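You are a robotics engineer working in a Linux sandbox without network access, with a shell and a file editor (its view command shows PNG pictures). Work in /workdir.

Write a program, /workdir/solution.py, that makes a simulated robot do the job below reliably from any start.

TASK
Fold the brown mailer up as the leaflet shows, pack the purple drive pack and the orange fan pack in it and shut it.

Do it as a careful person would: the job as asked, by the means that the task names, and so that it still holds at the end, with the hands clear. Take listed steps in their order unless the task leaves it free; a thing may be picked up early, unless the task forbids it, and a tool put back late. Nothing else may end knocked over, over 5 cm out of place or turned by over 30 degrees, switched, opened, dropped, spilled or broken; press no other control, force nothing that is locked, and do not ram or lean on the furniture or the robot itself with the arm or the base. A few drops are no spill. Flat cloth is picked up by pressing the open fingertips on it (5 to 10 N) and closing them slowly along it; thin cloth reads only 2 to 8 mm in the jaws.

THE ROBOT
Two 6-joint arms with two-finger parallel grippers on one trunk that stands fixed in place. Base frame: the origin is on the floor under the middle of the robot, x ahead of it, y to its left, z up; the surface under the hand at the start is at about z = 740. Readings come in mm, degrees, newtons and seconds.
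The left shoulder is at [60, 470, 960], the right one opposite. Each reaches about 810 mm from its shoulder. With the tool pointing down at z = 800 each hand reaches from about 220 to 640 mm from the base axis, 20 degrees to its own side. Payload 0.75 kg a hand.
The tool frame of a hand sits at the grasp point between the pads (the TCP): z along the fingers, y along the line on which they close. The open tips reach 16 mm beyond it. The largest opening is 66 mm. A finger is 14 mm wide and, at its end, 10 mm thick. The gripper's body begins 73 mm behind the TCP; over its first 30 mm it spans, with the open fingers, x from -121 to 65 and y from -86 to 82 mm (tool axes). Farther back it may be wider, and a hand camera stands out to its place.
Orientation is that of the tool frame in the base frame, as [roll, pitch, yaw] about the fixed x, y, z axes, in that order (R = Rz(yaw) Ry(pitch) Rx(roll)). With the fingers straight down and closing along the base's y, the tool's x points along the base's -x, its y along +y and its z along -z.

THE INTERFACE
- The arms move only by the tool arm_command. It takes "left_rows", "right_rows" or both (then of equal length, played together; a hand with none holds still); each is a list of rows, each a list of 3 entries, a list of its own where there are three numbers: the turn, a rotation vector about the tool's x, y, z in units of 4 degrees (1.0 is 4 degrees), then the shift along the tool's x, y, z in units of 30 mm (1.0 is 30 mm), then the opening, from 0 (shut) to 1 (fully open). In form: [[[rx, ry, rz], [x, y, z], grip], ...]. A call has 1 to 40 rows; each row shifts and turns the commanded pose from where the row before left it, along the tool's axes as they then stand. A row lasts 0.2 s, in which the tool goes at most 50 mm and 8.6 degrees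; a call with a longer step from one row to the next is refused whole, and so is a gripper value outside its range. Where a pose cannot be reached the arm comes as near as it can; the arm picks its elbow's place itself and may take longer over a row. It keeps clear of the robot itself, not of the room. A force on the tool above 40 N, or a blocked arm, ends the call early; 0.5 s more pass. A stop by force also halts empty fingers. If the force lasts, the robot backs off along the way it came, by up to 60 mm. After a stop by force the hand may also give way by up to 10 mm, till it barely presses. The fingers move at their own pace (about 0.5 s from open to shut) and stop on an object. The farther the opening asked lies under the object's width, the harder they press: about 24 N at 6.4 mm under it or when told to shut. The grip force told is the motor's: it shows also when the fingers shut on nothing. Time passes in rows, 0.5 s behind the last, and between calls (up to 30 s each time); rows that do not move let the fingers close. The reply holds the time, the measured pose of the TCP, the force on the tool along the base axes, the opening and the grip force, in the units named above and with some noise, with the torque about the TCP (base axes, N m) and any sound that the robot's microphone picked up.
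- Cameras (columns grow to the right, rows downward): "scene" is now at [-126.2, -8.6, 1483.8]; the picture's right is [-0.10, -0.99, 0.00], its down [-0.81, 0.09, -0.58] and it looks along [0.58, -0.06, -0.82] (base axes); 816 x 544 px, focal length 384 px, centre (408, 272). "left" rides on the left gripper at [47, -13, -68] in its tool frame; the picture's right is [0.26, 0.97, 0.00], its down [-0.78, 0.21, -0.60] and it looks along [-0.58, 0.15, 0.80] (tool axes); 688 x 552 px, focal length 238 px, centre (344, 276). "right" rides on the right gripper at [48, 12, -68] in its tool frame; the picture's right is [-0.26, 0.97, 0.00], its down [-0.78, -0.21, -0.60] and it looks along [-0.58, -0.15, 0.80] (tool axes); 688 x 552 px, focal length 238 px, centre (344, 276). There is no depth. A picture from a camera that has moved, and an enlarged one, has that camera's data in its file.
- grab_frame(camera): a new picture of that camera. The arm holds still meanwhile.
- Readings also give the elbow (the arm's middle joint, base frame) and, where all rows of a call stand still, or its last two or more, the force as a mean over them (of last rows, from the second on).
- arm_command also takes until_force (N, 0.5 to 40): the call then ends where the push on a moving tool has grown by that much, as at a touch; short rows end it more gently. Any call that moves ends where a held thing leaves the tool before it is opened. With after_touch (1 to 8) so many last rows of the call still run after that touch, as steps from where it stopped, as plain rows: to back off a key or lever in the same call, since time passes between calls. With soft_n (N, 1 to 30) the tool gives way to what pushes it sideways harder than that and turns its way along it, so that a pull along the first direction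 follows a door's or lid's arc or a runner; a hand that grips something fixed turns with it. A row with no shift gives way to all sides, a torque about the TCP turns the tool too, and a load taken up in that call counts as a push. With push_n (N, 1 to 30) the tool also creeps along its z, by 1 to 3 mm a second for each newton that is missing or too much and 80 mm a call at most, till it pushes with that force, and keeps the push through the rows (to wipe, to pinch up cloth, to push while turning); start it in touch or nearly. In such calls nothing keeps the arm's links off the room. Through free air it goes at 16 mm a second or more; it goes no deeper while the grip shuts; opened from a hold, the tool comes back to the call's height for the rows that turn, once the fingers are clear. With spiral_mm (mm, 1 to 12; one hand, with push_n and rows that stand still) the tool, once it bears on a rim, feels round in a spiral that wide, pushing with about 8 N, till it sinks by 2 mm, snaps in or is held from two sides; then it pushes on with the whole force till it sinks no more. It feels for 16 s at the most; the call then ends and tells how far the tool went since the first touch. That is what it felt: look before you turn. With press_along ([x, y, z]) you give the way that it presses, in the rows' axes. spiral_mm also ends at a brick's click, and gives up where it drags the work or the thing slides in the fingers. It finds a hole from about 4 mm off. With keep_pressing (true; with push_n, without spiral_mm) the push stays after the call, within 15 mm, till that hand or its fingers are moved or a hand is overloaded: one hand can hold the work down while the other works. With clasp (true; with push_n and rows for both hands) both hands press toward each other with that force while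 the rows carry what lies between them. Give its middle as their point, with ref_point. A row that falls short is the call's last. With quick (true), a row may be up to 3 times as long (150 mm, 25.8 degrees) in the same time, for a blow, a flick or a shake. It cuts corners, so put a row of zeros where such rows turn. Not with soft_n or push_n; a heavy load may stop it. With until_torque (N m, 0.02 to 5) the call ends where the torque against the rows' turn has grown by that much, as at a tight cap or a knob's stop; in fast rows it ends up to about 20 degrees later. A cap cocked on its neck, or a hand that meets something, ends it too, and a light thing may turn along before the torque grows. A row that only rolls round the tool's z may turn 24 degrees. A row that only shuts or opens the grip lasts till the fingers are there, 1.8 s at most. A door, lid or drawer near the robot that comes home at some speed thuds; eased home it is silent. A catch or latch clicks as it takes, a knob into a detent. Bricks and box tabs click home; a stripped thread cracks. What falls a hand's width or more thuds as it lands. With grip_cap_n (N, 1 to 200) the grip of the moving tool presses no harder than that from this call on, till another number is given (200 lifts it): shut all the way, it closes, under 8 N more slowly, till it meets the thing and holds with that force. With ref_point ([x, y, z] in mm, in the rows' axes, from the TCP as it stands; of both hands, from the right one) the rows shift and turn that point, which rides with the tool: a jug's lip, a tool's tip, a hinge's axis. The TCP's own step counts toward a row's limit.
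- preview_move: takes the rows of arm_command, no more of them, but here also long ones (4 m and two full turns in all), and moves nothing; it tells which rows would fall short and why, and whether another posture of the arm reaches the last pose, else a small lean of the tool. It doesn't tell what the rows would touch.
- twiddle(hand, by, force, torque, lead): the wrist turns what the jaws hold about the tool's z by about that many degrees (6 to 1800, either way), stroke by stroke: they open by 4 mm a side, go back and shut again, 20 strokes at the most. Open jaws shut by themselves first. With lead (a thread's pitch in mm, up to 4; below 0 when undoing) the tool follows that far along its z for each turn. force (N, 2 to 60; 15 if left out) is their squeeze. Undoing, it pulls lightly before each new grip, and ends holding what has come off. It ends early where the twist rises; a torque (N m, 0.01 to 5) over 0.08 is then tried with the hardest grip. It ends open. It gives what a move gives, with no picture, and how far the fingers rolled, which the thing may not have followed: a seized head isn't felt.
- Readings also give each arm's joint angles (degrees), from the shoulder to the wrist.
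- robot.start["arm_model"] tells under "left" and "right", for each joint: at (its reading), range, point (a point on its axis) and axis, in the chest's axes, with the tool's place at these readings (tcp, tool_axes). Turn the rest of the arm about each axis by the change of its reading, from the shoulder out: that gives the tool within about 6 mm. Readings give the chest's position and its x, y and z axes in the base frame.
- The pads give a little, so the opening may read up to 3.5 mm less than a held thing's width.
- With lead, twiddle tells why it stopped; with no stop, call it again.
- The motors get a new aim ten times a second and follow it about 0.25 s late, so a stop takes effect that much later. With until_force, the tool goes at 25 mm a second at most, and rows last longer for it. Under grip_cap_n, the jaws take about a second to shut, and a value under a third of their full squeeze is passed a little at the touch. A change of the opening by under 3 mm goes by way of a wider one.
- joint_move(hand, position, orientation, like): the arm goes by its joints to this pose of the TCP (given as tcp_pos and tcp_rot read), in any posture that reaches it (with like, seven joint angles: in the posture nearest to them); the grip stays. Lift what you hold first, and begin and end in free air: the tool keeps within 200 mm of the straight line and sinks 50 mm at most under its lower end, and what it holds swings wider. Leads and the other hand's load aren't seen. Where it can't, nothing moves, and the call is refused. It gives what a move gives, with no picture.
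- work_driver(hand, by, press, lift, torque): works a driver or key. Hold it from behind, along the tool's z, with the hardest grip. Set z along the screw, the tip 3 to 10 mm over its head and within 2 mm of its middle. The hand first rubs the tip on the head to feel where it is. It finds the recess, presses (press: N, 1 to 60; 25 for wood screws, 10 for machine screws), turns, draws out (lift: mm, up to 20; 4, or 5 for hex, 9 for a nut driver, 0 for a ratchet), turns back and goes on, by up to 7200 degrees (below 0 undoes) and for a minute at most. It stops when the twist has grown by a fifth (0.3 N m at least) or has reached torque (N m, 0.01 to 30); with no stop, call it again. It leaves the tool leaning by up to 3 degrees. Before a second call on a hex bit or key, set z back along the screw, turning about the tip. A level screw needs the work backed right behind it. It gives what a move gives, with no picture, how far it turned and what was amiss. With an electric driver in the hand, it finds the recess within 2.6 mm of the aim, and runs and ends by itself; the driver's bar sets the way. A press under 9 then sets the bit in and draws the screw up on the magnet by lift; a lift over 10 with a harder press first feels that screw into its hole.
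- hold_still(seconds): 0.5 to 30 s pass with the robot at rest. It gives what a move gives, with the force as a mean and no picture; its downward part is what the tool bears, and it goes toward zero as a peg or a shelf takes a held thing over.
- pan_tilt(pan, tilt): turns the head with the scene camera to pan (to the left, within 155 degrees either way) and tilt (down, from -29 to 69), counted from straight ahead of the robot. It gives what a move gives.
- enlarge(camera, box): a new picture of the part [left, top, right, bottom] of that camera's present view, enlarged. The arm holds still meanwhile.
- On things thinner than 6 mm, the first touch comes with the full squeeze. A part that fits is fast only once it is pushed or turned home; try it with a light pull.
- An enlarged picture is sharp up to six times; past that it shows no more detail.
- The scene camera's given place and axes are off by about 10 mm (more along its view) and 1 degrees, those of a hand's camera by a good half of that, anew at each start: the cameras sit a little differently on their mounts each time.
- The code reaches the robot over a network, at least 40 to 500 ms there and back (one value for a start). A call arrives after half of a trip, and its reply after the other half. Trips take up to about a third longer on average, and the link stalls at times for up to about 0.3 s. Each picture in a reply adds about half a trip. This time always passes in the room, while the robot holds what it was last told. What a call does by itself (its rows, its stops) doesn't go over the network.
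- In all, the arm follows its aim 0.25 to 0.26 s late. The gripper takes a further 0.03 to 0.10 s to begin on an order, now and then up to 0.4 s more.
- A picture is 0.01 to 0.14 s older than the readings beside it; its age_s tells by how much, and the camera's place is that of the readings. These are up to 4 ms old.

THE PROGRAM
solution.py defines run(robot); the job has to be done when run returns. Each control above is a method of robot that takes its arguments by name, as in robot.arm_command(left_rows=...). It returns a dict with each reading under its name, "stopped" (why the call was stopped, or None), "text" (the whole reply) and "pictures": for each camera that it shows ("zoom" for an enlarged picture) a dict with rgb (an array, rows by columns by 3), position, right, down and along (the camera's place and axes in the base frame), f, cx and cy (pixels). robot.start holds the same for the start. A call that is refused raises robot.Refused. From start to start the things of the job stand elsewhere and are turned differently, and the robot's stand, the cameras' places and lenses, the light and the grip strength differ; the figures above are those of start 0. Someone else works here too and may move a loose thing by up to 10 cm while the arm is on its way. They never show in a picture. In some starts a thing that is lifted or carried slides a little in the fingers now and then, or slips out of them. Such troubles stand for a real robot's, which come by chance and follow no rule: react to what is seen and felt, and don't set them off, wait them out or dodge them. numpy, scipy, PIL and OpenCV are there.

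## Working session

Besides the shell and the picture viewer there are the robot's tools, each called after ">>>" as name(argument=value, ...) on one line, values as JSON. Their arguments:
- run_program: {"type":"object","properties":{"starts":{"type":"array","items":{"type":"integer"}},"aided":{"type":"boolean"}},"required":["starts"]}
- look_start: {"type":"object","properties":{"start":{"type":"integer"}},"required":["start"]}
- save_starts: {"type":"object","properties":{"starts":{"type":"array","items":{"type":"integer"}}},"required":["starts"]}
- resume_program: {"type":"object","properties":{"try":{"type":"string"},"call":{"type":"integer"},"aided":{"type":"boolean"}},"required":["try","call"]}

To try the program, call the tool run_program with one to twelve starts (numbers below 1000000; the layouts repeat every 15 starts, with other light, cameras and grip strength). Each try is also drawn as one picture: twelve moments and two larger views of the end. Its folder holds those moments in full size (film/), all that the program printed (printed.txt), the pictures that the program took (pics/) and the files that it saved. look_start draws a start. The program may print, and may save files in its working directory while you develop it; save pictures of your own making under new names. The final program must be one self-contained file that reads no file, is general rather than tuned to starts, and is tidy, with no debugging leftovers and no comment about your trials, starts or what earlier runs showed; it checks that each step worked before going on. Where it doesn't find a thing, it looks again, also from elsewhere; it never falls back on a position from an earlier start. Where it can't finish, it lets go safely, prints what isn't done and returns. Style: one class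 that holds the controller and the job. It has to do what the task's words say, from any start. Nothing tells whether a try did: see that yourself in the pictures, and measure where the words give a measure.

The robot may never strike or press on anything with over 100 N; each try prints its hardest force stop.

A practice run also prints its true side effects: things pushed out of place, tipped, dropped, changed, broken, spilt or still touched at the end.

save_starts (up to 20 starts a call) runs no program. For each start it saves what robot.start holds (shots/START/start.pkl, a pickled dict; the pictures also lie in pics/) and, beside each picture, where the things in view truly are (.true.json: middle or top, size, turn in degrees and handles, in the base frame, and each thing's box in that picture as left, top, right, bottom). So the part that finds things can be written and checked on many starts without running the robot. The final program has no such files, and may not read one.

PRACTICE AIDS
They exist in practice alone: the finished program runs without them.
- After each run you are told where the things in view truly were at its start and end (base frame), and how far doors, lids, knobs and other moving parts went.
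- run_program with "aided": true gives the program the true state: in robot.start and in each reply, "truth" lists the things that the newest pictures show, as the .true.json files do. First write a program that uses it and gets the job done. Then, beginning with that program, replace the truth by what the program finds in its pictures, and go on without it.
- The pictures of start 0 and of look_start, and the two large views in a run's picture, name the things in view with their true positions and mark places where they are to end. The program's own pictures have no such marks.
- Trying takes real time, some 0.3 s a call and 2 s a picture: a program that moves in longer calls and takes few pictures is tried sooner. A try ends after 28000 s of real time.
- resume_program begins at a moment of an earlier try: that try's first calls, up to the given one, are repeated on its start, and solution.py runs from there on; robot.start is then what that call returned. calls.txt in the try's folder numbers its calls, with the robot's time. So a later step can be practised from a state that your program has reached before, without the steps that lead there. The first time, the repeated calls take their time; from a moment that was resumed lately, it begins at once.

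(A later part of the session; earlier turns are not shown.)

```bash
cd /workdir; ls; ls src dev; wc -l src/*.py
```

```text
dev
pics
runs
shots
solution.py
src
start0
dev:
brief.sh
collect.py
dry.py
ed.py
geo.py
harness.py
id.py
kin.py
last.sh
lay.py
layouts.txt
lib0.py
lib1.py
mk.sh
mk2.sh
mont.py
off.py
reach.py
rect.py
refit.py
t1.py
t2.py
t3.py
t4.py
t5.py
t6.py
t7.py
t8.py

src:
a_head.py
b_kin.py
c_model.py
d_vision.py
e_find.py
f_move.py
g_job.py
g_plan.py
h_fold.py
h_pack.py
i_shut.py
j_work.py
z_run.py
  115 src/a_head.py
   37 src/b_kin.py
   74 src/c_model.py
  201 src/d_vision.py
  193 src/e_find.py
  241 src/f_move.py
   41 src/g_job.py
  158 src/g_plan.py
  216 src/h_fold.py
  133 src/h_pack.py
   90 src/i_shut.py
   85 src/j_work.py
    4 src/z_run.py
 1588 total
```

```bash
cd /workdir; cat src/a_head.py src/b_kin.py src/c_model.py
```

```text
"""Fold a roll-end mailer from its flat blank, pack two packs in it and shut it.

Places are in the mailer's frame unless said otherwise: the origin lies on the table under the middle of its
floor, u points to the lid, v to the left and z up. A hand's place is that of its fingertips. Units: mm, degrees, N.
"""
from contextlib import suppress

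import cv2
import numpy as np
from scipy.optimize import least_squares
from scipy.spatial.transform import Rotation

HANDS = ('left', 'right')
SIDE = {'left': 1, 'right': -1}
OTHER = {'left': 'right', 'right': 'left'}
TABLE = 740.0
TIP = 16.0
JAWS = 66.0
U, V, Z = np.eye(3)
CELL = 3.0
BENCH_X, BENCH_Y = np.arange(150, 780, CELL), np.arange(-540, 540, CELL)
PACKS = {'orange': (50.0, 50.0, 17.0), 'purple': (105.0, 38.0, 16.0)}
STOWED = {'orange': -55.0, 'purple': 28.5}

# Joints from the shoulder out: limits, and how far the motors' aim must lead for weight, friction and each N m.
# The second rows count for each metre that the wrist stands out from the shoulder.
LOW = np.array([-174, -103, 3, -174, -104, -174.0])
HIGH = np.array([174, 69, 177, 174, 125, 174.0])
SAG = np.array([[0, 0, -0.38, 0, 0, 0], [0, -2.9, 0, 0, 0, 0]])
FRICTION = np.array([[0.18, 0.47, 0.45, 0.2, 0.28, 0.22], [0, 1.3, 0, 0, 0, 0]])
GIVE = np.array([0.2, 0.28, 0.23, 1.1, 0.5, 1.1])

# Where each unknown lies in the estimator's state.
POSE, FOLDS, HEAD = slice(0, 3), slice(3, 19), slice(19, 25)
OFFSET = {'left': slice(25, 31), 'right': slice(31, 37)}
PLAY = {'left': slice(37, 43), 'right': slice(43, 49)}
MOUNT = {'left': slice(49, 55), 'right': slice(55, 61)}


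def vec(*values):
    return np.array(values, float)


def sin(a):
    return np.sin(np.radians(a))


def cos(a):
    return np.cos(np.radians(a))


def turn(axis, angle=None):
    """Rotation about an axis, or by a rotation vector."""
    return Rotation.from_rotvec(np.multiply(axis, 1.0 if angle is None else angle), degrees=True).as_matrix()


def rotvec(rotation):
    return Rotation.from_matrix(rotation).as_rotvec(degrees=True)


def down(azimuth, tilt, roll=0):
    """Fingers down, their tips swung toward the azimuth; at roll 0 they close level, with the camera below."""
    return turn(Z, azimuth) @ turn(V, 180 - tilt) @ turn(Z, roll)


def across(hand, lean, tilt):
    """Fingers down and closing along v, with the hand leaning out to its side and tilted toward the robot."""
    return turn(U, -SIDE[hand] * lean) @ down(0, tilt, 180)


def blank():
    """The panels as they lie flat: parent, the way that each points, and its outline from hinge end to hinge end."""
    def both(half):
        return half + [(u, -v) for u, v in half[::-1]]

    panels = {
        'floor': (None, U, both([(-48.5, 95.7), (48.5, 95.7)])),
        'front': ('floor', -U, both([(-48.5, 93.5), (-104.3, 93.5), (-104.3, 11), (-96.5, 7.8), (-93.3, 0.1)])),
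        'back': ('floor', U, both([(48.5, 93.5), (104.4, 93.5)])),
        'lid': ('back', U, both([(104.4, 87.5), (199.1, 87.5)])),
        'tuck': ('lid', U, both([(199.1, 83), (229, 83), (237.3, 81.4), (244.2, 76.8), (248.7, 69.8), (250.3, 61.5)]))}
    ear = [(50.3, 93.5), (50.3, 133.8), (54, 137.3), (86, 137.3), (101, 112.2), (102.8, 93.5)]
    for hand, s in SIDE.items():
        for name, parent, outline in (
                ('front ear', 'front', [(-u, v) for u, v in ear]),
                ('back ear', 'back', ear),
                ('outer', 'floor', [(-49.1, 95.7), (-49.1, 151.7), (49.1, 151.7), (49.1, 95.7)]),
                ('top', hand + ' outer', [(-46.2, 151.7), (-46, 156.4), (46, 156.4), (46.2, 151.7)]),
                ('inner', hand + ' top', [(-46, 156.4), (-43.1, 210.4), (-10, 210.4), (-8.5, 212.3), (8.5, 212.3),
                                          (10, 210.4), (43.1, 210.4), (46, 156.4)]),
                ('wing', 'lid', [(106, 87.5), (109, 98.5), (116, 110), (127, 121.3), (146, 134.4), (177.5, 134.4),
                                 (194, 87.5)])):
            panels[f'{hand} {name}'] = (parent, s * V, [(u, s * v) for u, v in outline])
    return panels


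class Failed(Exception):
    """A step that did not work."""


class MailerJob:
    """Sees, moves and does the job."""

    def __init__(self, robot):
        self.robot = robot
        self.reading = dict(robot.start)
        self.random = np.random.default_rng(0)
        self.sent, self.aim, self.load, self.grip, self.packs = {}, {}, {}, {}, {}
        self.held, self.trim = dict.fromkeys(HANDS), dict.fromkeys(HANDS, 0.0)
        self.holder, self.clicks, self.effort = None, 0, 0
        self.build_model()
        self.start_estimate()
        self.take_readings()
        for hand in HANDS:
            self.grip[hand] = min(self.reading[hand + '_gripper_width'], JAWS)

    # ---------------------------------------------------------------- arm geometry

    @staticmethod
    def forward(hand, q):
        """TCP, tool axes, and a point and an axis of each joint, in the base frame."""
        s = SIDE[hand]
        p, R, points, axes = vec(60, 470 * s, 960), np.eye(3), [], []
        for axis, angle, link in ((-s * Z, q[0], (0, 0, 0)), (V, q[1], (59.55, 0, 300)), (V, q[2] - 90, (300, 0, 0)),
                                  (-s * U, q[3], (0, 0, 0)), (V, q[4], (0, 0, 0)), (-s * U, q[5], (199.8, 0, 0))):
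            points.append(p)
            axes.append(R @ axis)
            R = R @ turn(axis, angle)
            p = p + R @ link
        return p, np.c_[-R[:, 2], R[:, 1], R[:, 0]], np.array(points), np.array(axes)

    @staticmethod
    def inverse(hand, p, R):
        """Joint angles for a pose of the TCP, or None beyond the reach."""
        s = SIDE[hand]
        w = p - 199.8 * R[:, 2] - (60, 470 * s, 960)
        d, upper, fore = np.linalg.norm(w), np.hypot(59.55, 300), 300
        if d >= upper + fore:
            return None
        waist, rise, a, b = np.degrees([np.arctan2(w[1], w[0]), np.arcsin(w[2] / d),
                                        np.arccos((upper ** 2 + d * d - fore ** 2) / (2 * upper * d)),
                                        np.arccos((fore ** 2 + d * d - upper ** 2) / (2 * fore * d))])
        shoulder = 90 - rise - a - np.degrees(np.arctan2(59.55, 300))
        wrist = (turn(Z, waist) @ turn(V, b - rise)).T @ np.c_[R[:, 2], R[:, 1], -R[:, 0]]
        e = Rotation.from_matrix(wrist).as_euler('XYX', degrees=True)
        return vec(-s * waist, shoulder, b - rise + 90 - shoulder, -s * e[0], e[1], -s * e[2])

    def read_pose(self, hand):
        return vec(*self.reading[hand + '_tcp_pos']), Rotation.from_euler('xyz', self.reading[hand + '_tcp_rot'], degrees=True).as_matrix()

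    def joints(self, hand):
        return self.inverse(hand, *self.read_pose(hand))

    # ---------------------------------------------------------------- the mailer's model

    def build_model(self):
        """Hinges, convex outlines, and points along all edges and creases."""
        self.panels = blank()
        self.names = list(self.panels)
        self.hinges, self.hulls, rows = [], [], []
        self.carries = np.eye(len(self.names), dtype=bool)
        outlines = [np.float32(panel[2]) for panel in self.panels.values()]
        for k, (parent, way, _) in enumerate(self.panels.values()):
            line = outlines[k]
            self.hinges.append((vec(*line[0], 1), np.cross(way, Z)))
            if parent:
                self.carries[:, k] |= self.carries[:, self.names.index(parent)]
            hull = cv2.convexHull(line)[:, 0].astype(float)
            along = np.roll(hull, -1, 0) - hull
            normals = np.c_[along[:, 1], -along[:, 0]] / np.linalg.norm(along, axis=1)[:, None]
            self.hulls.append((normals, (normals * hull).sum(1)))
            sense = np.sign(cv2.contourArea(line, oriented=True))
            for i, (a, b) in enumerate(zip(line, np.roll(line, -1, 0))):
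                length = np.linalg.norm(b - a)
                tangent = sense * (b - a) / length
                n = int(length / 4)
                for point in a + np.outer((np.arange(n) + 0.5) / max(n, 1), b - a):
                    crease = i == len(line) - 1
                    shared = any(cv2.pointPolygonTest(o, point.tolist(), True) > -0.3
                                 for j, o in enumerate(outlines) if j != k)
                    if parent and (crease or not shared):
                        rows.append((k, crease, *point, 1, *tangent, 0))
        rows = np.array(rows, float)
        self.owner, self.crease = rows[:, 0].astype(int), rows[:, 1] > 0
        self.flat, self.tangents = rows[:, 2:5], rows[:, 5:8]
        grid = np.mgrid[-105:255:10, -215:216:10, 1:2].reshape(3, -1).T
        owner, index = np.nonzero([(grid[:, :2] @ normals.T <= limits).all(1) for normals, limits in self.hulls])
        self.skin = np.r_[self.owner[::2], owner], np.r_[self.flat[::2], grid[index]]

    def index(self, name):
        return 2 + self.names.index(name)

    def angle(self, name):
        return self.x[self.index(name)]

    def placed(self, x):
        """Rotation and shift that take each panel from the flat blank to the base frame."""
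        Rs, ts = [turn(Z, x[2])], [vec(x[0], x[1], TABLE)]
        for k in range(1, len(self.names)):
            j = self.names.index(self.panels[self.names[k]][0])
            point, axis = self.hinges[k]
            R = turn(axis, x[2 + k])
            Rs.append(Rs[j] @ R)
            ts.append(ts[j] + Rs[j] @ (point - R @ point))
        return np.array(Rs), np.array(ts)

    def hits(self, Rs, ts, eye, points):
        """For each ray from the eye and each panel: how far beyond the ray's point it is met, or inf."""
        result = np.full((len(points), len(Rs)), np.inf)
        reach = np.linalg.norm(points - eye, axis=1)
        for k, (normals, limits) in enumerate(self.hulls):
            origin, rays = Rs[k].T @ (eye - ts[k]), (points - eye) @ Rs[k]
            share = (1 - origin[2]) / (rays[:, 2] + 1e-12)
            inside = ((origin[:2] + share[:, None] * rays[:, :2]) @ normals.T <= limits + 0.7).all(1) & (share > 0)
            result[inside, k] = ((share - 1) * reach)[inside]
        return result

    def panel(self, name, folds):
        """A panel's rotation and shift in the mailer's frame, with some folds at given angles."""
        x = self.x.copy()
        x[POSE] = 0
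        for fold, angle in folds.items():
            x[self.index(fold)] = angle
        Rs, ts = self.placed(x)
        k = self.names.index(name)
        return Rs[k], ts[k] - TABLE * Z
```

```bash
cd /workdir; cat src/d_vision.py src/e_find.py
```

```text
    # ---------------------------------------------------------------- seeing

    def start_estimate(self):
        """The mailer's pose and folds, and the errors of cameras and joints, are estimated together."""
        self.x, self.slack, spread = np.zeros((3, 61))
        spread[HEAD] = 8, 8, 14, 1, 1, 1
        self.mounts, self.white = {}, {}
        for hand in HANDS:
            spread[OFFSET[hand]] = 1, 1, 1, 2, 2, 2
            spread[MOUNT[hand]] = 4, 4, 7, 0.6, 0.6, 0.6
            p, R = self.read_pose(hand)
            eye, axes = self.given_camera(self.reading['pictures'][hand])
            self.mounts[hand] = R.T @ (eye - p), R.T @ axes
        self.P = np.diag(spread ** 2)

    def doubt(self, where, spread, value=None):
        """Widen the estimate of some unknowns; with a value, start them afresh."""
        i = np.arange(len(self.x))[where]
        if value is not None:
            self.x[i] = value
            self.P[i, :] = self.P[:, i] = 0
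        self.P[i, i] += np.square(spread)

    @staticmethod
    def given_camera(picture):
        axes = np.c_[picture['right'], picture['down'], picture['along']]
        return vec(*picture['position']), Rotation.from_matrix(axes).as_matrix()

    def camera(self, view, x):
        """The camera's true place and axes, and the twist by which each unknown moves it."""
        spin, shift = np.zeros((len(x), 3)), np.zeros((len(x), 3))
        name = view['camera']
        if name == 'scene':
            own, (eye, axes) = HEAD, self.given_camera(view)
        else:
            own = MOUNT[name]
            p, R, points, joints = self.forward(name, view['joints'] + x[OFFSET[name]] + x[PLAY[name]])
            eye, axes = p + R @ self.mounts[name][0], R @ self.mounts[name][1]
            spin[OFFSET[name]] = spin[PLAY[name]] = np.radians(joints)
            shift[OFFSET[name]] = shift[PLAY[name]] = np.cross(points, np.radians(joints))
        eye = eye + axes @ x[own][:3]
        spin[own][3:] = np.radians(axes.T)
        shift[own] = np.r_[axes.T, np.cross(eye, np.radians(axes.T))]
        return eye, axes @ turn(x[own][3:]), spin, shift

    @staticmethod
    def project(view, eye, axes, points):
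        local = (points - eye) @ axes
        depth = np.maximum(local[..., 2], 1)
        return view['f'] * local[..., :2] / depth[..., None] + (view['cx'] - 0.5, view['cy'] - 0.5), depth

    @staticmethod
    def sample(image, pixels):
        return cv2.remap(image, np.float32(pixels), None, cv2.INTER_LINEAR, borderMode=cv2.BORDER_CONSTANT)

    def prepare(self, picture, camera):
        """Adds the packs' outlines, and layers of brownness, log brightness and freedom from the robot and the packs."""
        view = dict(picture, camera=camera, joints=self.joints(camera) if camera in HANDS else None, blobs={})
        rgb = cv2.GaussianBlur(np.float32(picture['rgb']), (0, 0), 0.8) + 8
        light, hues = np.log(rgb.mean(2)), -np.diff(np.log(rgb), axis=2)
        hues -= self.white.setdefault(camera, np.median(hues[light > np.percentile(light, 80)], 0))
        red, yellow = hues[..., 0], hues[..., 1]
        brown = red + yellow
        hidden = np.uint8((light < np.percentile(light, 95) - 1.15) & (cv2.blur(brown, (5, 5)) < 0.25))
        hidden = cv2.morphologyEx(hidden, cv2.MORPH_OPEN, np.ones((7, 7)))
        for name, mask in (('purple', (yellow < -0.17) & (red > 0.04)), ('orange', (red > 0.32) & (yellow > 0.22))):
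            mask = cv2.morphologyEx(np.uint8(mask), cv2.MORPH_OPEN, np.ones((2, 2)), anchor=(0, 0))
            mask = np.roll(mask, (1, 1), (0, 1))
            count, parts = cv2.connectedComponents(cv2.dilate(mask, np.ones((7, 7))))
            sizes = np.bincount((parts * mask).ravel(), minlength=count)[1:]
            view['blobs'][name] = [cv2.convexHull(cv2.findNonZero(np.uint8(parts == k + 1) * mask))[:, 0]
                                   for k in np.argsort(-sizes)[:4] if sizes[k] > 40]
            for hull in view['blobs'][name][:1]:
                cv2.fillConvexPoly(hidden, hull, 1)
        view['layers'] = np.dstack([brown, light, 1 - np.float32(cv2.dilate(hidden, np.ones((5, 5))))])
        return view

    def edges(self, view, x):
        """The model's edge points that the camera should see, and how they move in the picture with the unknowns."""
        Rs, ts = self.placed(x)
        eye, axes, spin, shift = self.camera(view, x)
        R = Rs[self.owner]
        points = np.einsum('nij,nj->ni', R, self.flat) + ts[self.owner]
        rays = (points - eye) / np.linalg.norm(points - eye, axis=1)[:, None]
        facing = (R[:, :, 2] * rays).sum(1)
        points = points - R[:, :, 2] * np.clip(facing / 0.15, -1, 1)[:, None]
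        tangents = np.einsum('nij,nj->ni', R, self.tangents)
        across = np.cross(tangents, rays)
        slant = np.linalg.norm(across, axis=1)
        across *= (np.sign((across * np.cross(tangents, R[:, :, 2])).sum(1)) / (slant + 1e-9))[:, None]
        pixels, depth = self.project(view, eye, axes, points)
        height, width = view['rgb'].shape[:2]
        keep = (depth > 25) & (slant > 0.3) & (np.abs(pixels - (width / 2, height / 2)) < (width / 2 - 4, height / 2 - 4)).all(1)
        keep &= ~self.crease | (np.abs(x[2 + self.owner]) > 30)
        keep = np.flatnonzero(keep)
        keep = keep[self.hits(Rs, ts, eye, points[keep]).min(1) > -4]
        points, pixels, depth, across, owner = points[keep], pixels[keep], depth[keep], across[keep], self.owner[keep]
        behind = self.hits(Rs, ts, eye, points + 3 * across).min(1)
        along = self.project(view, eye, axes, points + tangents[keep])[0] - pixels
        along /= np.linalg.norm(along, axis=1)[:, None]
        normals = along[:, ::-1] * (1, -1)
        normals *= np.sign((normals * (self.project(view, eye, axes, points + across)[0] - pixels)).sum(1))[:, None]
        centred = (pixels - (view['cx'] - 0.5, view['cy'] - 0.5)) / view['f']
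        slope = np.c_[normals, -(normals * centred).sum(1)] @ axes.T * (view['f'] / depth)[:, None]
        spin, shift = -spin, -shift
        shift[:2] = U, V
        pivots = np.array([ts[0]] + [Rs[k] @ self.hinges[k][0] + ts[k] for k in range(1, len(Rs))])
        spin[2:19] = np.radians([Z] + [Rs[k] @ self.hinges[k][1] for k in range(1, len(Rs))])
        shift[2:19] = np.cross(pivots, spin[2:19])
        jacobian = slope @ shift.T + np.cross(points, slope) @ spin.T
        jacobian[:, 2:19] *= self.carries[:, owner].T
        slit = (np.abs(behind) < 5) & (np.abs(x[2 + owner]) < 10) & ~self.crease[keep]
        return dict(pixels=pixels, normals=normals, along=along, jacobian=jacobian, owner=owner, keep=keep,
                    outline=np.isinf(behind), scale=view['f'] / depth, weight=slant[keep] * ~slit)

    def strengths(self, view, edges, reach):
        """How much the picture looks like each edge, pixel by pixel across it, and where it can be seen."""
        steps = np.arange(-reach - 4, reach + 5)
        lines = edges['pixels'][:, None] + steps[:, None] * edges['normals'][:, None]
        profile = np.mean([self.sample(view['layers'], lines + k * edges['along'][:, None]) for k in (-2, 0, 2)], 0)

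        def at(*offsets):
            return np.mean([profile[:, 4 + k:4 + k + 2 * reach + 1] for k in offsets], 0)

        inner, outer = at(-3, -2, -1), at(1, 2, 3)
        step = inner - outer
        free = at(-4, -2, 0, 2, 4)[..., 2] > 0.98
        outline = np.clip(step[..., 0] / 0.26, 0, 1.3) * (step[..., 0] < 0.65)
        line = np.minimum(at(-4, -3)[..., 1], at(3, 4)[..., 1]) - at(-1, 0, 1)[..., 1]
        inside = np.tanh(np.maximum(np.abs(step[..., 1]), 1.5 * line) / 0.2) * 0.9
        return np.where(edges['outline'][:, None], outline, inside) * free, free

    def support(self, view, x, slack=1.5):
        """For each panel, how much of its edge the picture bears out, and how much of it is in view."""
        edges = self.edges(view, x)
        if len(edges['owner']) < 2:
            return np.zeros((2, len(self.names)))
        strength, free = self.strengths(view, edges, 8)
        near = np.exp(-0.5 * (np.arange(-8, 9) / (1 + slack * edges['scale'][:, None])) ** 2)
        seen = edges['weight'] * free[:, 8] * np.where(edges['outline'], 1, 0.6)
        found = np.minimum(strength * near, 1).max(1)
        return np.array([np.bincount(edges['owner'], w, len(self.names)) for w in (found * seen, seen)])

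    def fit(self, view, least=0.5):
        """Updates the estimate from one picture if at least this share of the edges in view is found in it."""
        x, P = self.x.copy(), self.P
        edges = self.edges(view, x)
        if len(edges['owner']) < 15:
            return False
        x += self.search(view, edges)
        for slack in (3.0, 2.0, 1.4, 1.0, 1.0):
            edges = self.edges(view, x)
            if len(edges['owner']) < 15:
                return False
            strength, free = self.strengths(view, edges, 12)
            width = 0.8 + slack * edges['scale']
            steps = np.arange(-12, 13)
            vote = strength ** 4 * np.exp(-0.5 * (steps / width[:, None]) ** 2)
            vote *= np.abs(steps - steps[vote.argmax(1)][:, None]) <= 2
            sure = vote.max(1) / (vote.max(1) + 0.08) * edges['weight']
            peak = strength ** 4 * (vote > 0)
            miss = (peak * steps).sum(1) / (peak.sum(1) + 1e-9)
            weight = sure / (1 + np.where(edges['outline'], 1.0, 2.5) * edges['scale']) ** 2
            H = edges['jacobian']
            gain = np.linalg.solve(np.eye(len(x)) + P @ (H.T * weight) @ H, P)
            x = self.x + gain @ (H.T * weight) @ (miss + H @ (x - self.x))
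        found, seen = self.support(view, x).sum(1)
        if found < least * (seen + 4):
            return False
        self.x, self.P = x, (gain + gain.T) / 2
        return True

    def search(self, view, edges):
        """A coarse step of the unknowns that lays the edges on the picture's, by sampling the likely ones."""
        values, vectors = np.linalg.eigh(self.P)
        root = vectors * np.sqrt(np.maximum(values, 0))
        modes, sizes, back = np.linalg.svd(edges['jacobian'] @ root, full_matrices=False)
        n = max(1, min(10, int((sizes > 0.7 * np.sqrt(len(modes))).sum())))
        moves = modes[:, :n] * sizes[:n]
        reach = int(np.clip(3 * np.linalg.norm(moves, axis=1).max(), 8, 90))
        strength, free = self.strengths(view, edges, reach)
        strength = np.float32(np.where(free, np.minimum(strength, 1), 0.25))
        weight = edges['weight'] * np.where(edges['outline'], 1, 0.5)
        mean, spread, rows = np.zeros(n), 1.3 * np.eye(n), np.arange(len(moves))
        for blur in np.geomspace(max(reach / 10, 2), 1.5, 7):
            size = 2 * int(blur) + 1
            soft = cv2.GaussianBlur(cv2.dilate(strength, np.ones((1, size))), (2 * size + 1, 1), blur / 2)
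            tries = np.vstack([mean, mean + self.random.standard_normal((700, n)) @ spread])
            cells = np.clip(np.rint(tries @ moves.T).astype(int) + reach, 0, 2 * reach)
            order = np.argsort(1.5 * (tries ** 2).sum(1) - soft[rows, cells] @ weight)
            best = tries[order[:30]]
            mean = best[:10].mean(0)
            spread = 1.2 * np.linalg.cholesky(np.cov(best.T).reshape(n, n) + 1e-4 * np.eye(n)).T
        return root @ back[:n].T @ mean

    def expect(self, folds, spread=8.0, slack=3.0):
        """Starts the estimate of some folds afresh; slack is how much they may change between two looks."""
        where = [self.index(name) for name in folds]
        self.doubt(where, spread, list(folds.values()))
        self.slack[where] = slack

    def picture(self, camera, middle=None, radius=None):
        """A new picture; of the part round a point (base frame) if one is given."""
        if middle is None:
            return self.prepare(self.call('grab_frame', camera=camera)['pictures'][camera], camera)
        whole = self.whole_scene if camera == 'scene' else self.picture(camera)
        height, width = whole['rgb'].shape[:2]
        pixel, depth = self.project(whole, *self.camera(whole, self.x)[:2], middle)
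        half = min(whole['f'] * radius / depth, height / 2) * vec(width / height, 1)
        pixel = np.clip(pixel, half, (width, height) - half)
        box = [int(round(k)) for k in (*(pixel - half), *(pixel + half))]
        return self.prepare(self.call('enlarge', camera=camera, box=box)['pictures']['zoom'], camera)

    def view_of_mailer(self, camera):
        if camera in HANDS:
            self.doubt(PLAY[camera], (0.15, 0.2, 0.2, 0.3, 0.3, 0.4), 0)
            return self.picture(camera)
        origin, axes = self.frame()
        return self.picture(camera, origin + axes @ vec(60, 0, 20), 190)

    def loosen(self, scale):
        """Allows for the mailer having shifted, and its folds having given, since the last look."""
        self.doubt(POSE, scale * vec(4, 4, 2))
        self.doubt(FOLDS, min(scale, 1.5) * self.slack[FOLDS])

    def look(self, hand):
        """Brings the estimate up to date with a hand's camera, before that hand touches the mailer."""
        view = self.view_of_mailer(hand)
        self.loosen(0.4)
        if not self.fit(view, 0.7):
            before = self.x[:2].copy()
            self.gauge()
            if np.linalg.norm(self.x[:2] - before) > 20:
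                raise Failed('the mailer was not where it had been')
            self.fit(view, 0.55)

    def gauge(self, *folds):
        """Brings the estimate up to date with the head camera; the named folds may stand at any angle."""
        for scale in (1, 4, None):
            if scale is None:
                self.find_mailer(folds)
            view = self.view_of_mailer('scene')
            self.loosen(scale or 1)
            fitted = self.fit(view, 0.7)
            if any([self.scan(view, name) for name in folds]) or not fitted:
                fitted = self.fit(view, 0.6 if scale is None else 0.7)
            if fitted:
                return
        raise Failed('the mailer does not look as it should')

    def scan(self, view, name):
        """Tries a fold at all angles, and starts it afresh where the picture bears it out clearly better."""
        def score(angle):
            x = self.x.copy()
            x[self.index(name)] = angle
            found, seen = self.support(view, x, 2.0).sum(1)
            return found - 0.5 * seen

        angles = np.arange(-40 if name == 'lid' else 0, 150, 4.0)
        scores = np.array([score(angle) for angle in angles])
        best = angles[scores.argmax()]
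        better = scores.max() > score(self.angle(name)) + 2.5 and abs(best - self.angle(name)) > 4
        if better:
            self.expect({name: best}, 3)
        return better

    def top_view(self, view, image, xs, ys, height):
        points = np.dstack([*np.meshgrid(xs, ys), np.full((len(ys), len(xs)), TABLE + height)])
        return self.sample(image, self.project(view, *self.camera(view, self.x)[:2], points)[0])

    def match_outline(self, view, yaws):
        """Lays the mailer's outline on the picture in all places and these turns; returns the best score and pose."""
        xs, ys = np.arange(-100, 950, 3.0), np.arange(-690, 690, 3.0)
        layers = self.top_view(view, view['layers'], xs, ys, 1)
        free = layers[..., 2] > 0.9
        bench = free & (np.abs(xs - 450) < 200) & (np.abs(ys) < 330)[:, None]
        table = np.percentile(layers[..., 0][bench], 25) if bench.any() else 0
        brown = np.float32(np.clip((layers[..., 0] - table - 0.17) / 0.12, -1, 1) * free)
        eye, x, best = self.camera(view, self.x)[0], self.x.copy(), (-1, None)
        for x[2] in yaws:
            shape = np.zeros((191, 191), np.float32)
            for R, t, (_, _, outline) in zip(*self.placed(x), self.panels.values()):
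                rays = np.c_[outline, np.ones(len(outline))] @ R.T + t - eye
                shadow = (eye + rays * (TABLE + 1 - eye[2]) / rays[:, 2:])[:, :2]
                cv2.fillPoly(shape, [np.int32(np.rint((shadow - x[:2]) / 3 + 95))], 1)
            shape = 2 * shape - cv2.dilate(shape, np.ones((17, 17)))
            _, score, _, (i, j) = cv2.minMaxLoc(cv2.matchTemplate(brown, shape / np.abs(shape).sum(), cv2.TM_CCORR))
            if score > best[0]:
                best = score, (xs[i + 95], ys[j + 95], x[2])
        return best

    def find_mailer(self, folds=()):
        """Searches the whole bench for the mailer, with the head turned other ways if need be."""
        yaws = np.arange(-60, 61, 3) if self.x[FOLDS].any() else np.arange(-180, 180, 3)
        for head in (None, (0, 50), (15, 56), (-15, 56), (0, 54)):
            if head:
                self.call('pan_tilt', pan=head[0], tilt=head[1])
                self.doubt(HEAD, (1, 1, 1, 0.2, 0.2, 0.2))
            self.whole_scene = self.picture('scene')
            score, pose = self.match_outline(self.whole_scene, yaws)
            if score > 0.35:
                self.doubt(POSE, (20, 20, 4), pose)
                self.doubt([self.index(name) for name in folds], 15)
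                self.fit(self.whole_scene, 0.4)
                if self.fit(self.view_of_mailer('scene'), 0.5):
                    return
        raise Failed('the mailer was not found')

    def fit_fingertips(self, view):
        """Fixes a hand camera on its mount by the upper corners of the open fingertips."""
        hand = view['camera']
        own = MOUNT[hand]

        def corners(error):
            eye, axes = self.mounts[hand]
            half = self.reading[hand + '_gripper_width'] / 2
            return self.project(view, eye + axes @ error[:3], axes @ turn(error[3:]),
                                np.array([(8.7, -half, TIP), (8.7, half, TIP)]))[0]

        light = view['layers'][..., 1]
        dark = cv2.morphologyEx(np.uint8(light < np.percentile(light, 95) - 1.0), cv2.MORPH_OPEN, np.ones((2, 2)))
        parts = cv2.connectedComponents(dark)[1]
        expected, seen = corners(self.x[own]), []
        for pixel, inward in zip(expected, (1, -1)):
            rows, columns = np.nonzero(np.isin(parts, [k for k in np.unique(parts[-1]) if k]))
            points = np.c_[columns, rows]
            points = points[(np.abs(points - pixel) < (65, 55)).all(1)]
            if len(points) < 50:
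                return False
            lead = points @ (0.6 * inward, -1)
            seen.append(points[lead > lead.max() - 1].mean(0) + (0.3 * inward - 0.5, -0.8))
        H = np.zeros((4, len(self.x)))
        H[:, own] = np.transpose([(corners(self.x[own] + step) - expected).ravel() for step in np.eye(6)])
        miss, spread = (seen - expected).ravel(), H @ self.P @ H.T + np.eye(4)
        if miss @ np.linalg.solve(spread, miss) > 30:
            return False
        gain = self.P @ H.T @ np.linalg.inv(spread)
        self.x, self.P = self.x + gain @ miss, self.P - gain @ H @ self.P
        return True

    def fit_outline(self, view, hull, size, placing, guesses):
        """Lays a pack on a coloured patch, which may be partly hidden; returns the misfit (mm) and the unknowns.

        placing turns the unknowns into the pack's middle and axes in the base frame.
        """
        eye, axes = self.camera(view, self.x)[:2]
        corners = (np.mgrid[0:2, 0:2, 0:2].reshape(3, -1).T - 0.5) * size
        ways = np.array([cos(np.arange(0, 360, 7.5)), sin(np.arange(0, 360, 7.5))])
        extent = (hull @ ways).max(0) + 0.5

        def misses(unknowns):
            middle, R = placing(unknowns)
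            pixels, depth = self.project(view, eye, axes, middle + corners @ R.T)
            miss = (extent - (pixels @ ways).max(0)) * depth.mean() / view['f']
            return np.where(miss > 0, miss, -1.5 * np.log1p(np.abs(miss) / 1.5))

        best = min((least_squares(misses, guess, max_nfev=25) for guess in guesses), key=lambda result: result.cost)
        return np.sqrt(np.mean(best.fun ** 2)), best.x

    def spot(self, view, name):
        """Where a pack lies, as x, y and yaw in the base frame, if this picture shows it."""
        size, (eye, axes) = PACKS[name], self.camera(view, self.x)[:2]
        found = [(1.8 + 0.8 * np.linalg.norm(eye - self.frame()[0]) / view['f'], None)]
        for hull in view['blobs'][name]:
            rays = np.c_[(hull - (view['cx'] - 0.5, view['cy'] - 0.5)) / view['f'], np.ones(len(hull))] @ axes.T
            if rays[:, 2].max() < -0.1:
                middle, sides, yaw = cv2.minAreaRect(np.float32(eye + rays * (TABLE + 12 - eye[2]) / rays[:, 2:])[:, :2].copy())
                if 0.4 < sides[0] * sides[1] / (size[0] * size[1]) < 2.5 and 170 < middle[0] < 780 and abs(middle[1]) < 560:
                    found.append(self.fit_outline(view, hull, size, lambda k: (vec(*k[:2], TABLE + 1 + size[2] / 2), turn(Z, k[2])),
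                                                  [(*middle, yaw + k) for k in (0, 45, 90)]))
        return min(found, key=lambda option: option[0])[1]

    def find_pack(self, name):
        """Looks for a pack with the head camera, and then from above with the hands' cameras."""
        self.whole_scene = self.picture('scene')
        rough = self.spot(self.whole_scene, name)
        for near in (rough, self.packs.get(name), self.x):
            place = None if near is None else self.spot(self.picture('scene', vec(*near[:2], TABLE), 130), name)
            if place is not None:
                return place
        if rough is not None:
            return rough
        origin, axes = self.frame()
        for hand, s in SIDE.items():
            for x, y, azimuth, tilt in ((400, 260, -90, 0), (500, 200, -30, 30), (340, 60, -60, 0)):
                self.travel(hand, (vec(x, s * y, TABLE + 230) - origin) @ axes, axes.T @ down(s * azimuth, tilt), over=230)
                place = self.spot(self.picture(hand), name)
                if place is not None:
                    break
            self.park(hand, 230)
            if place is not None:
                return place
        raise Failed(f'the {name} pack was not found')
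```

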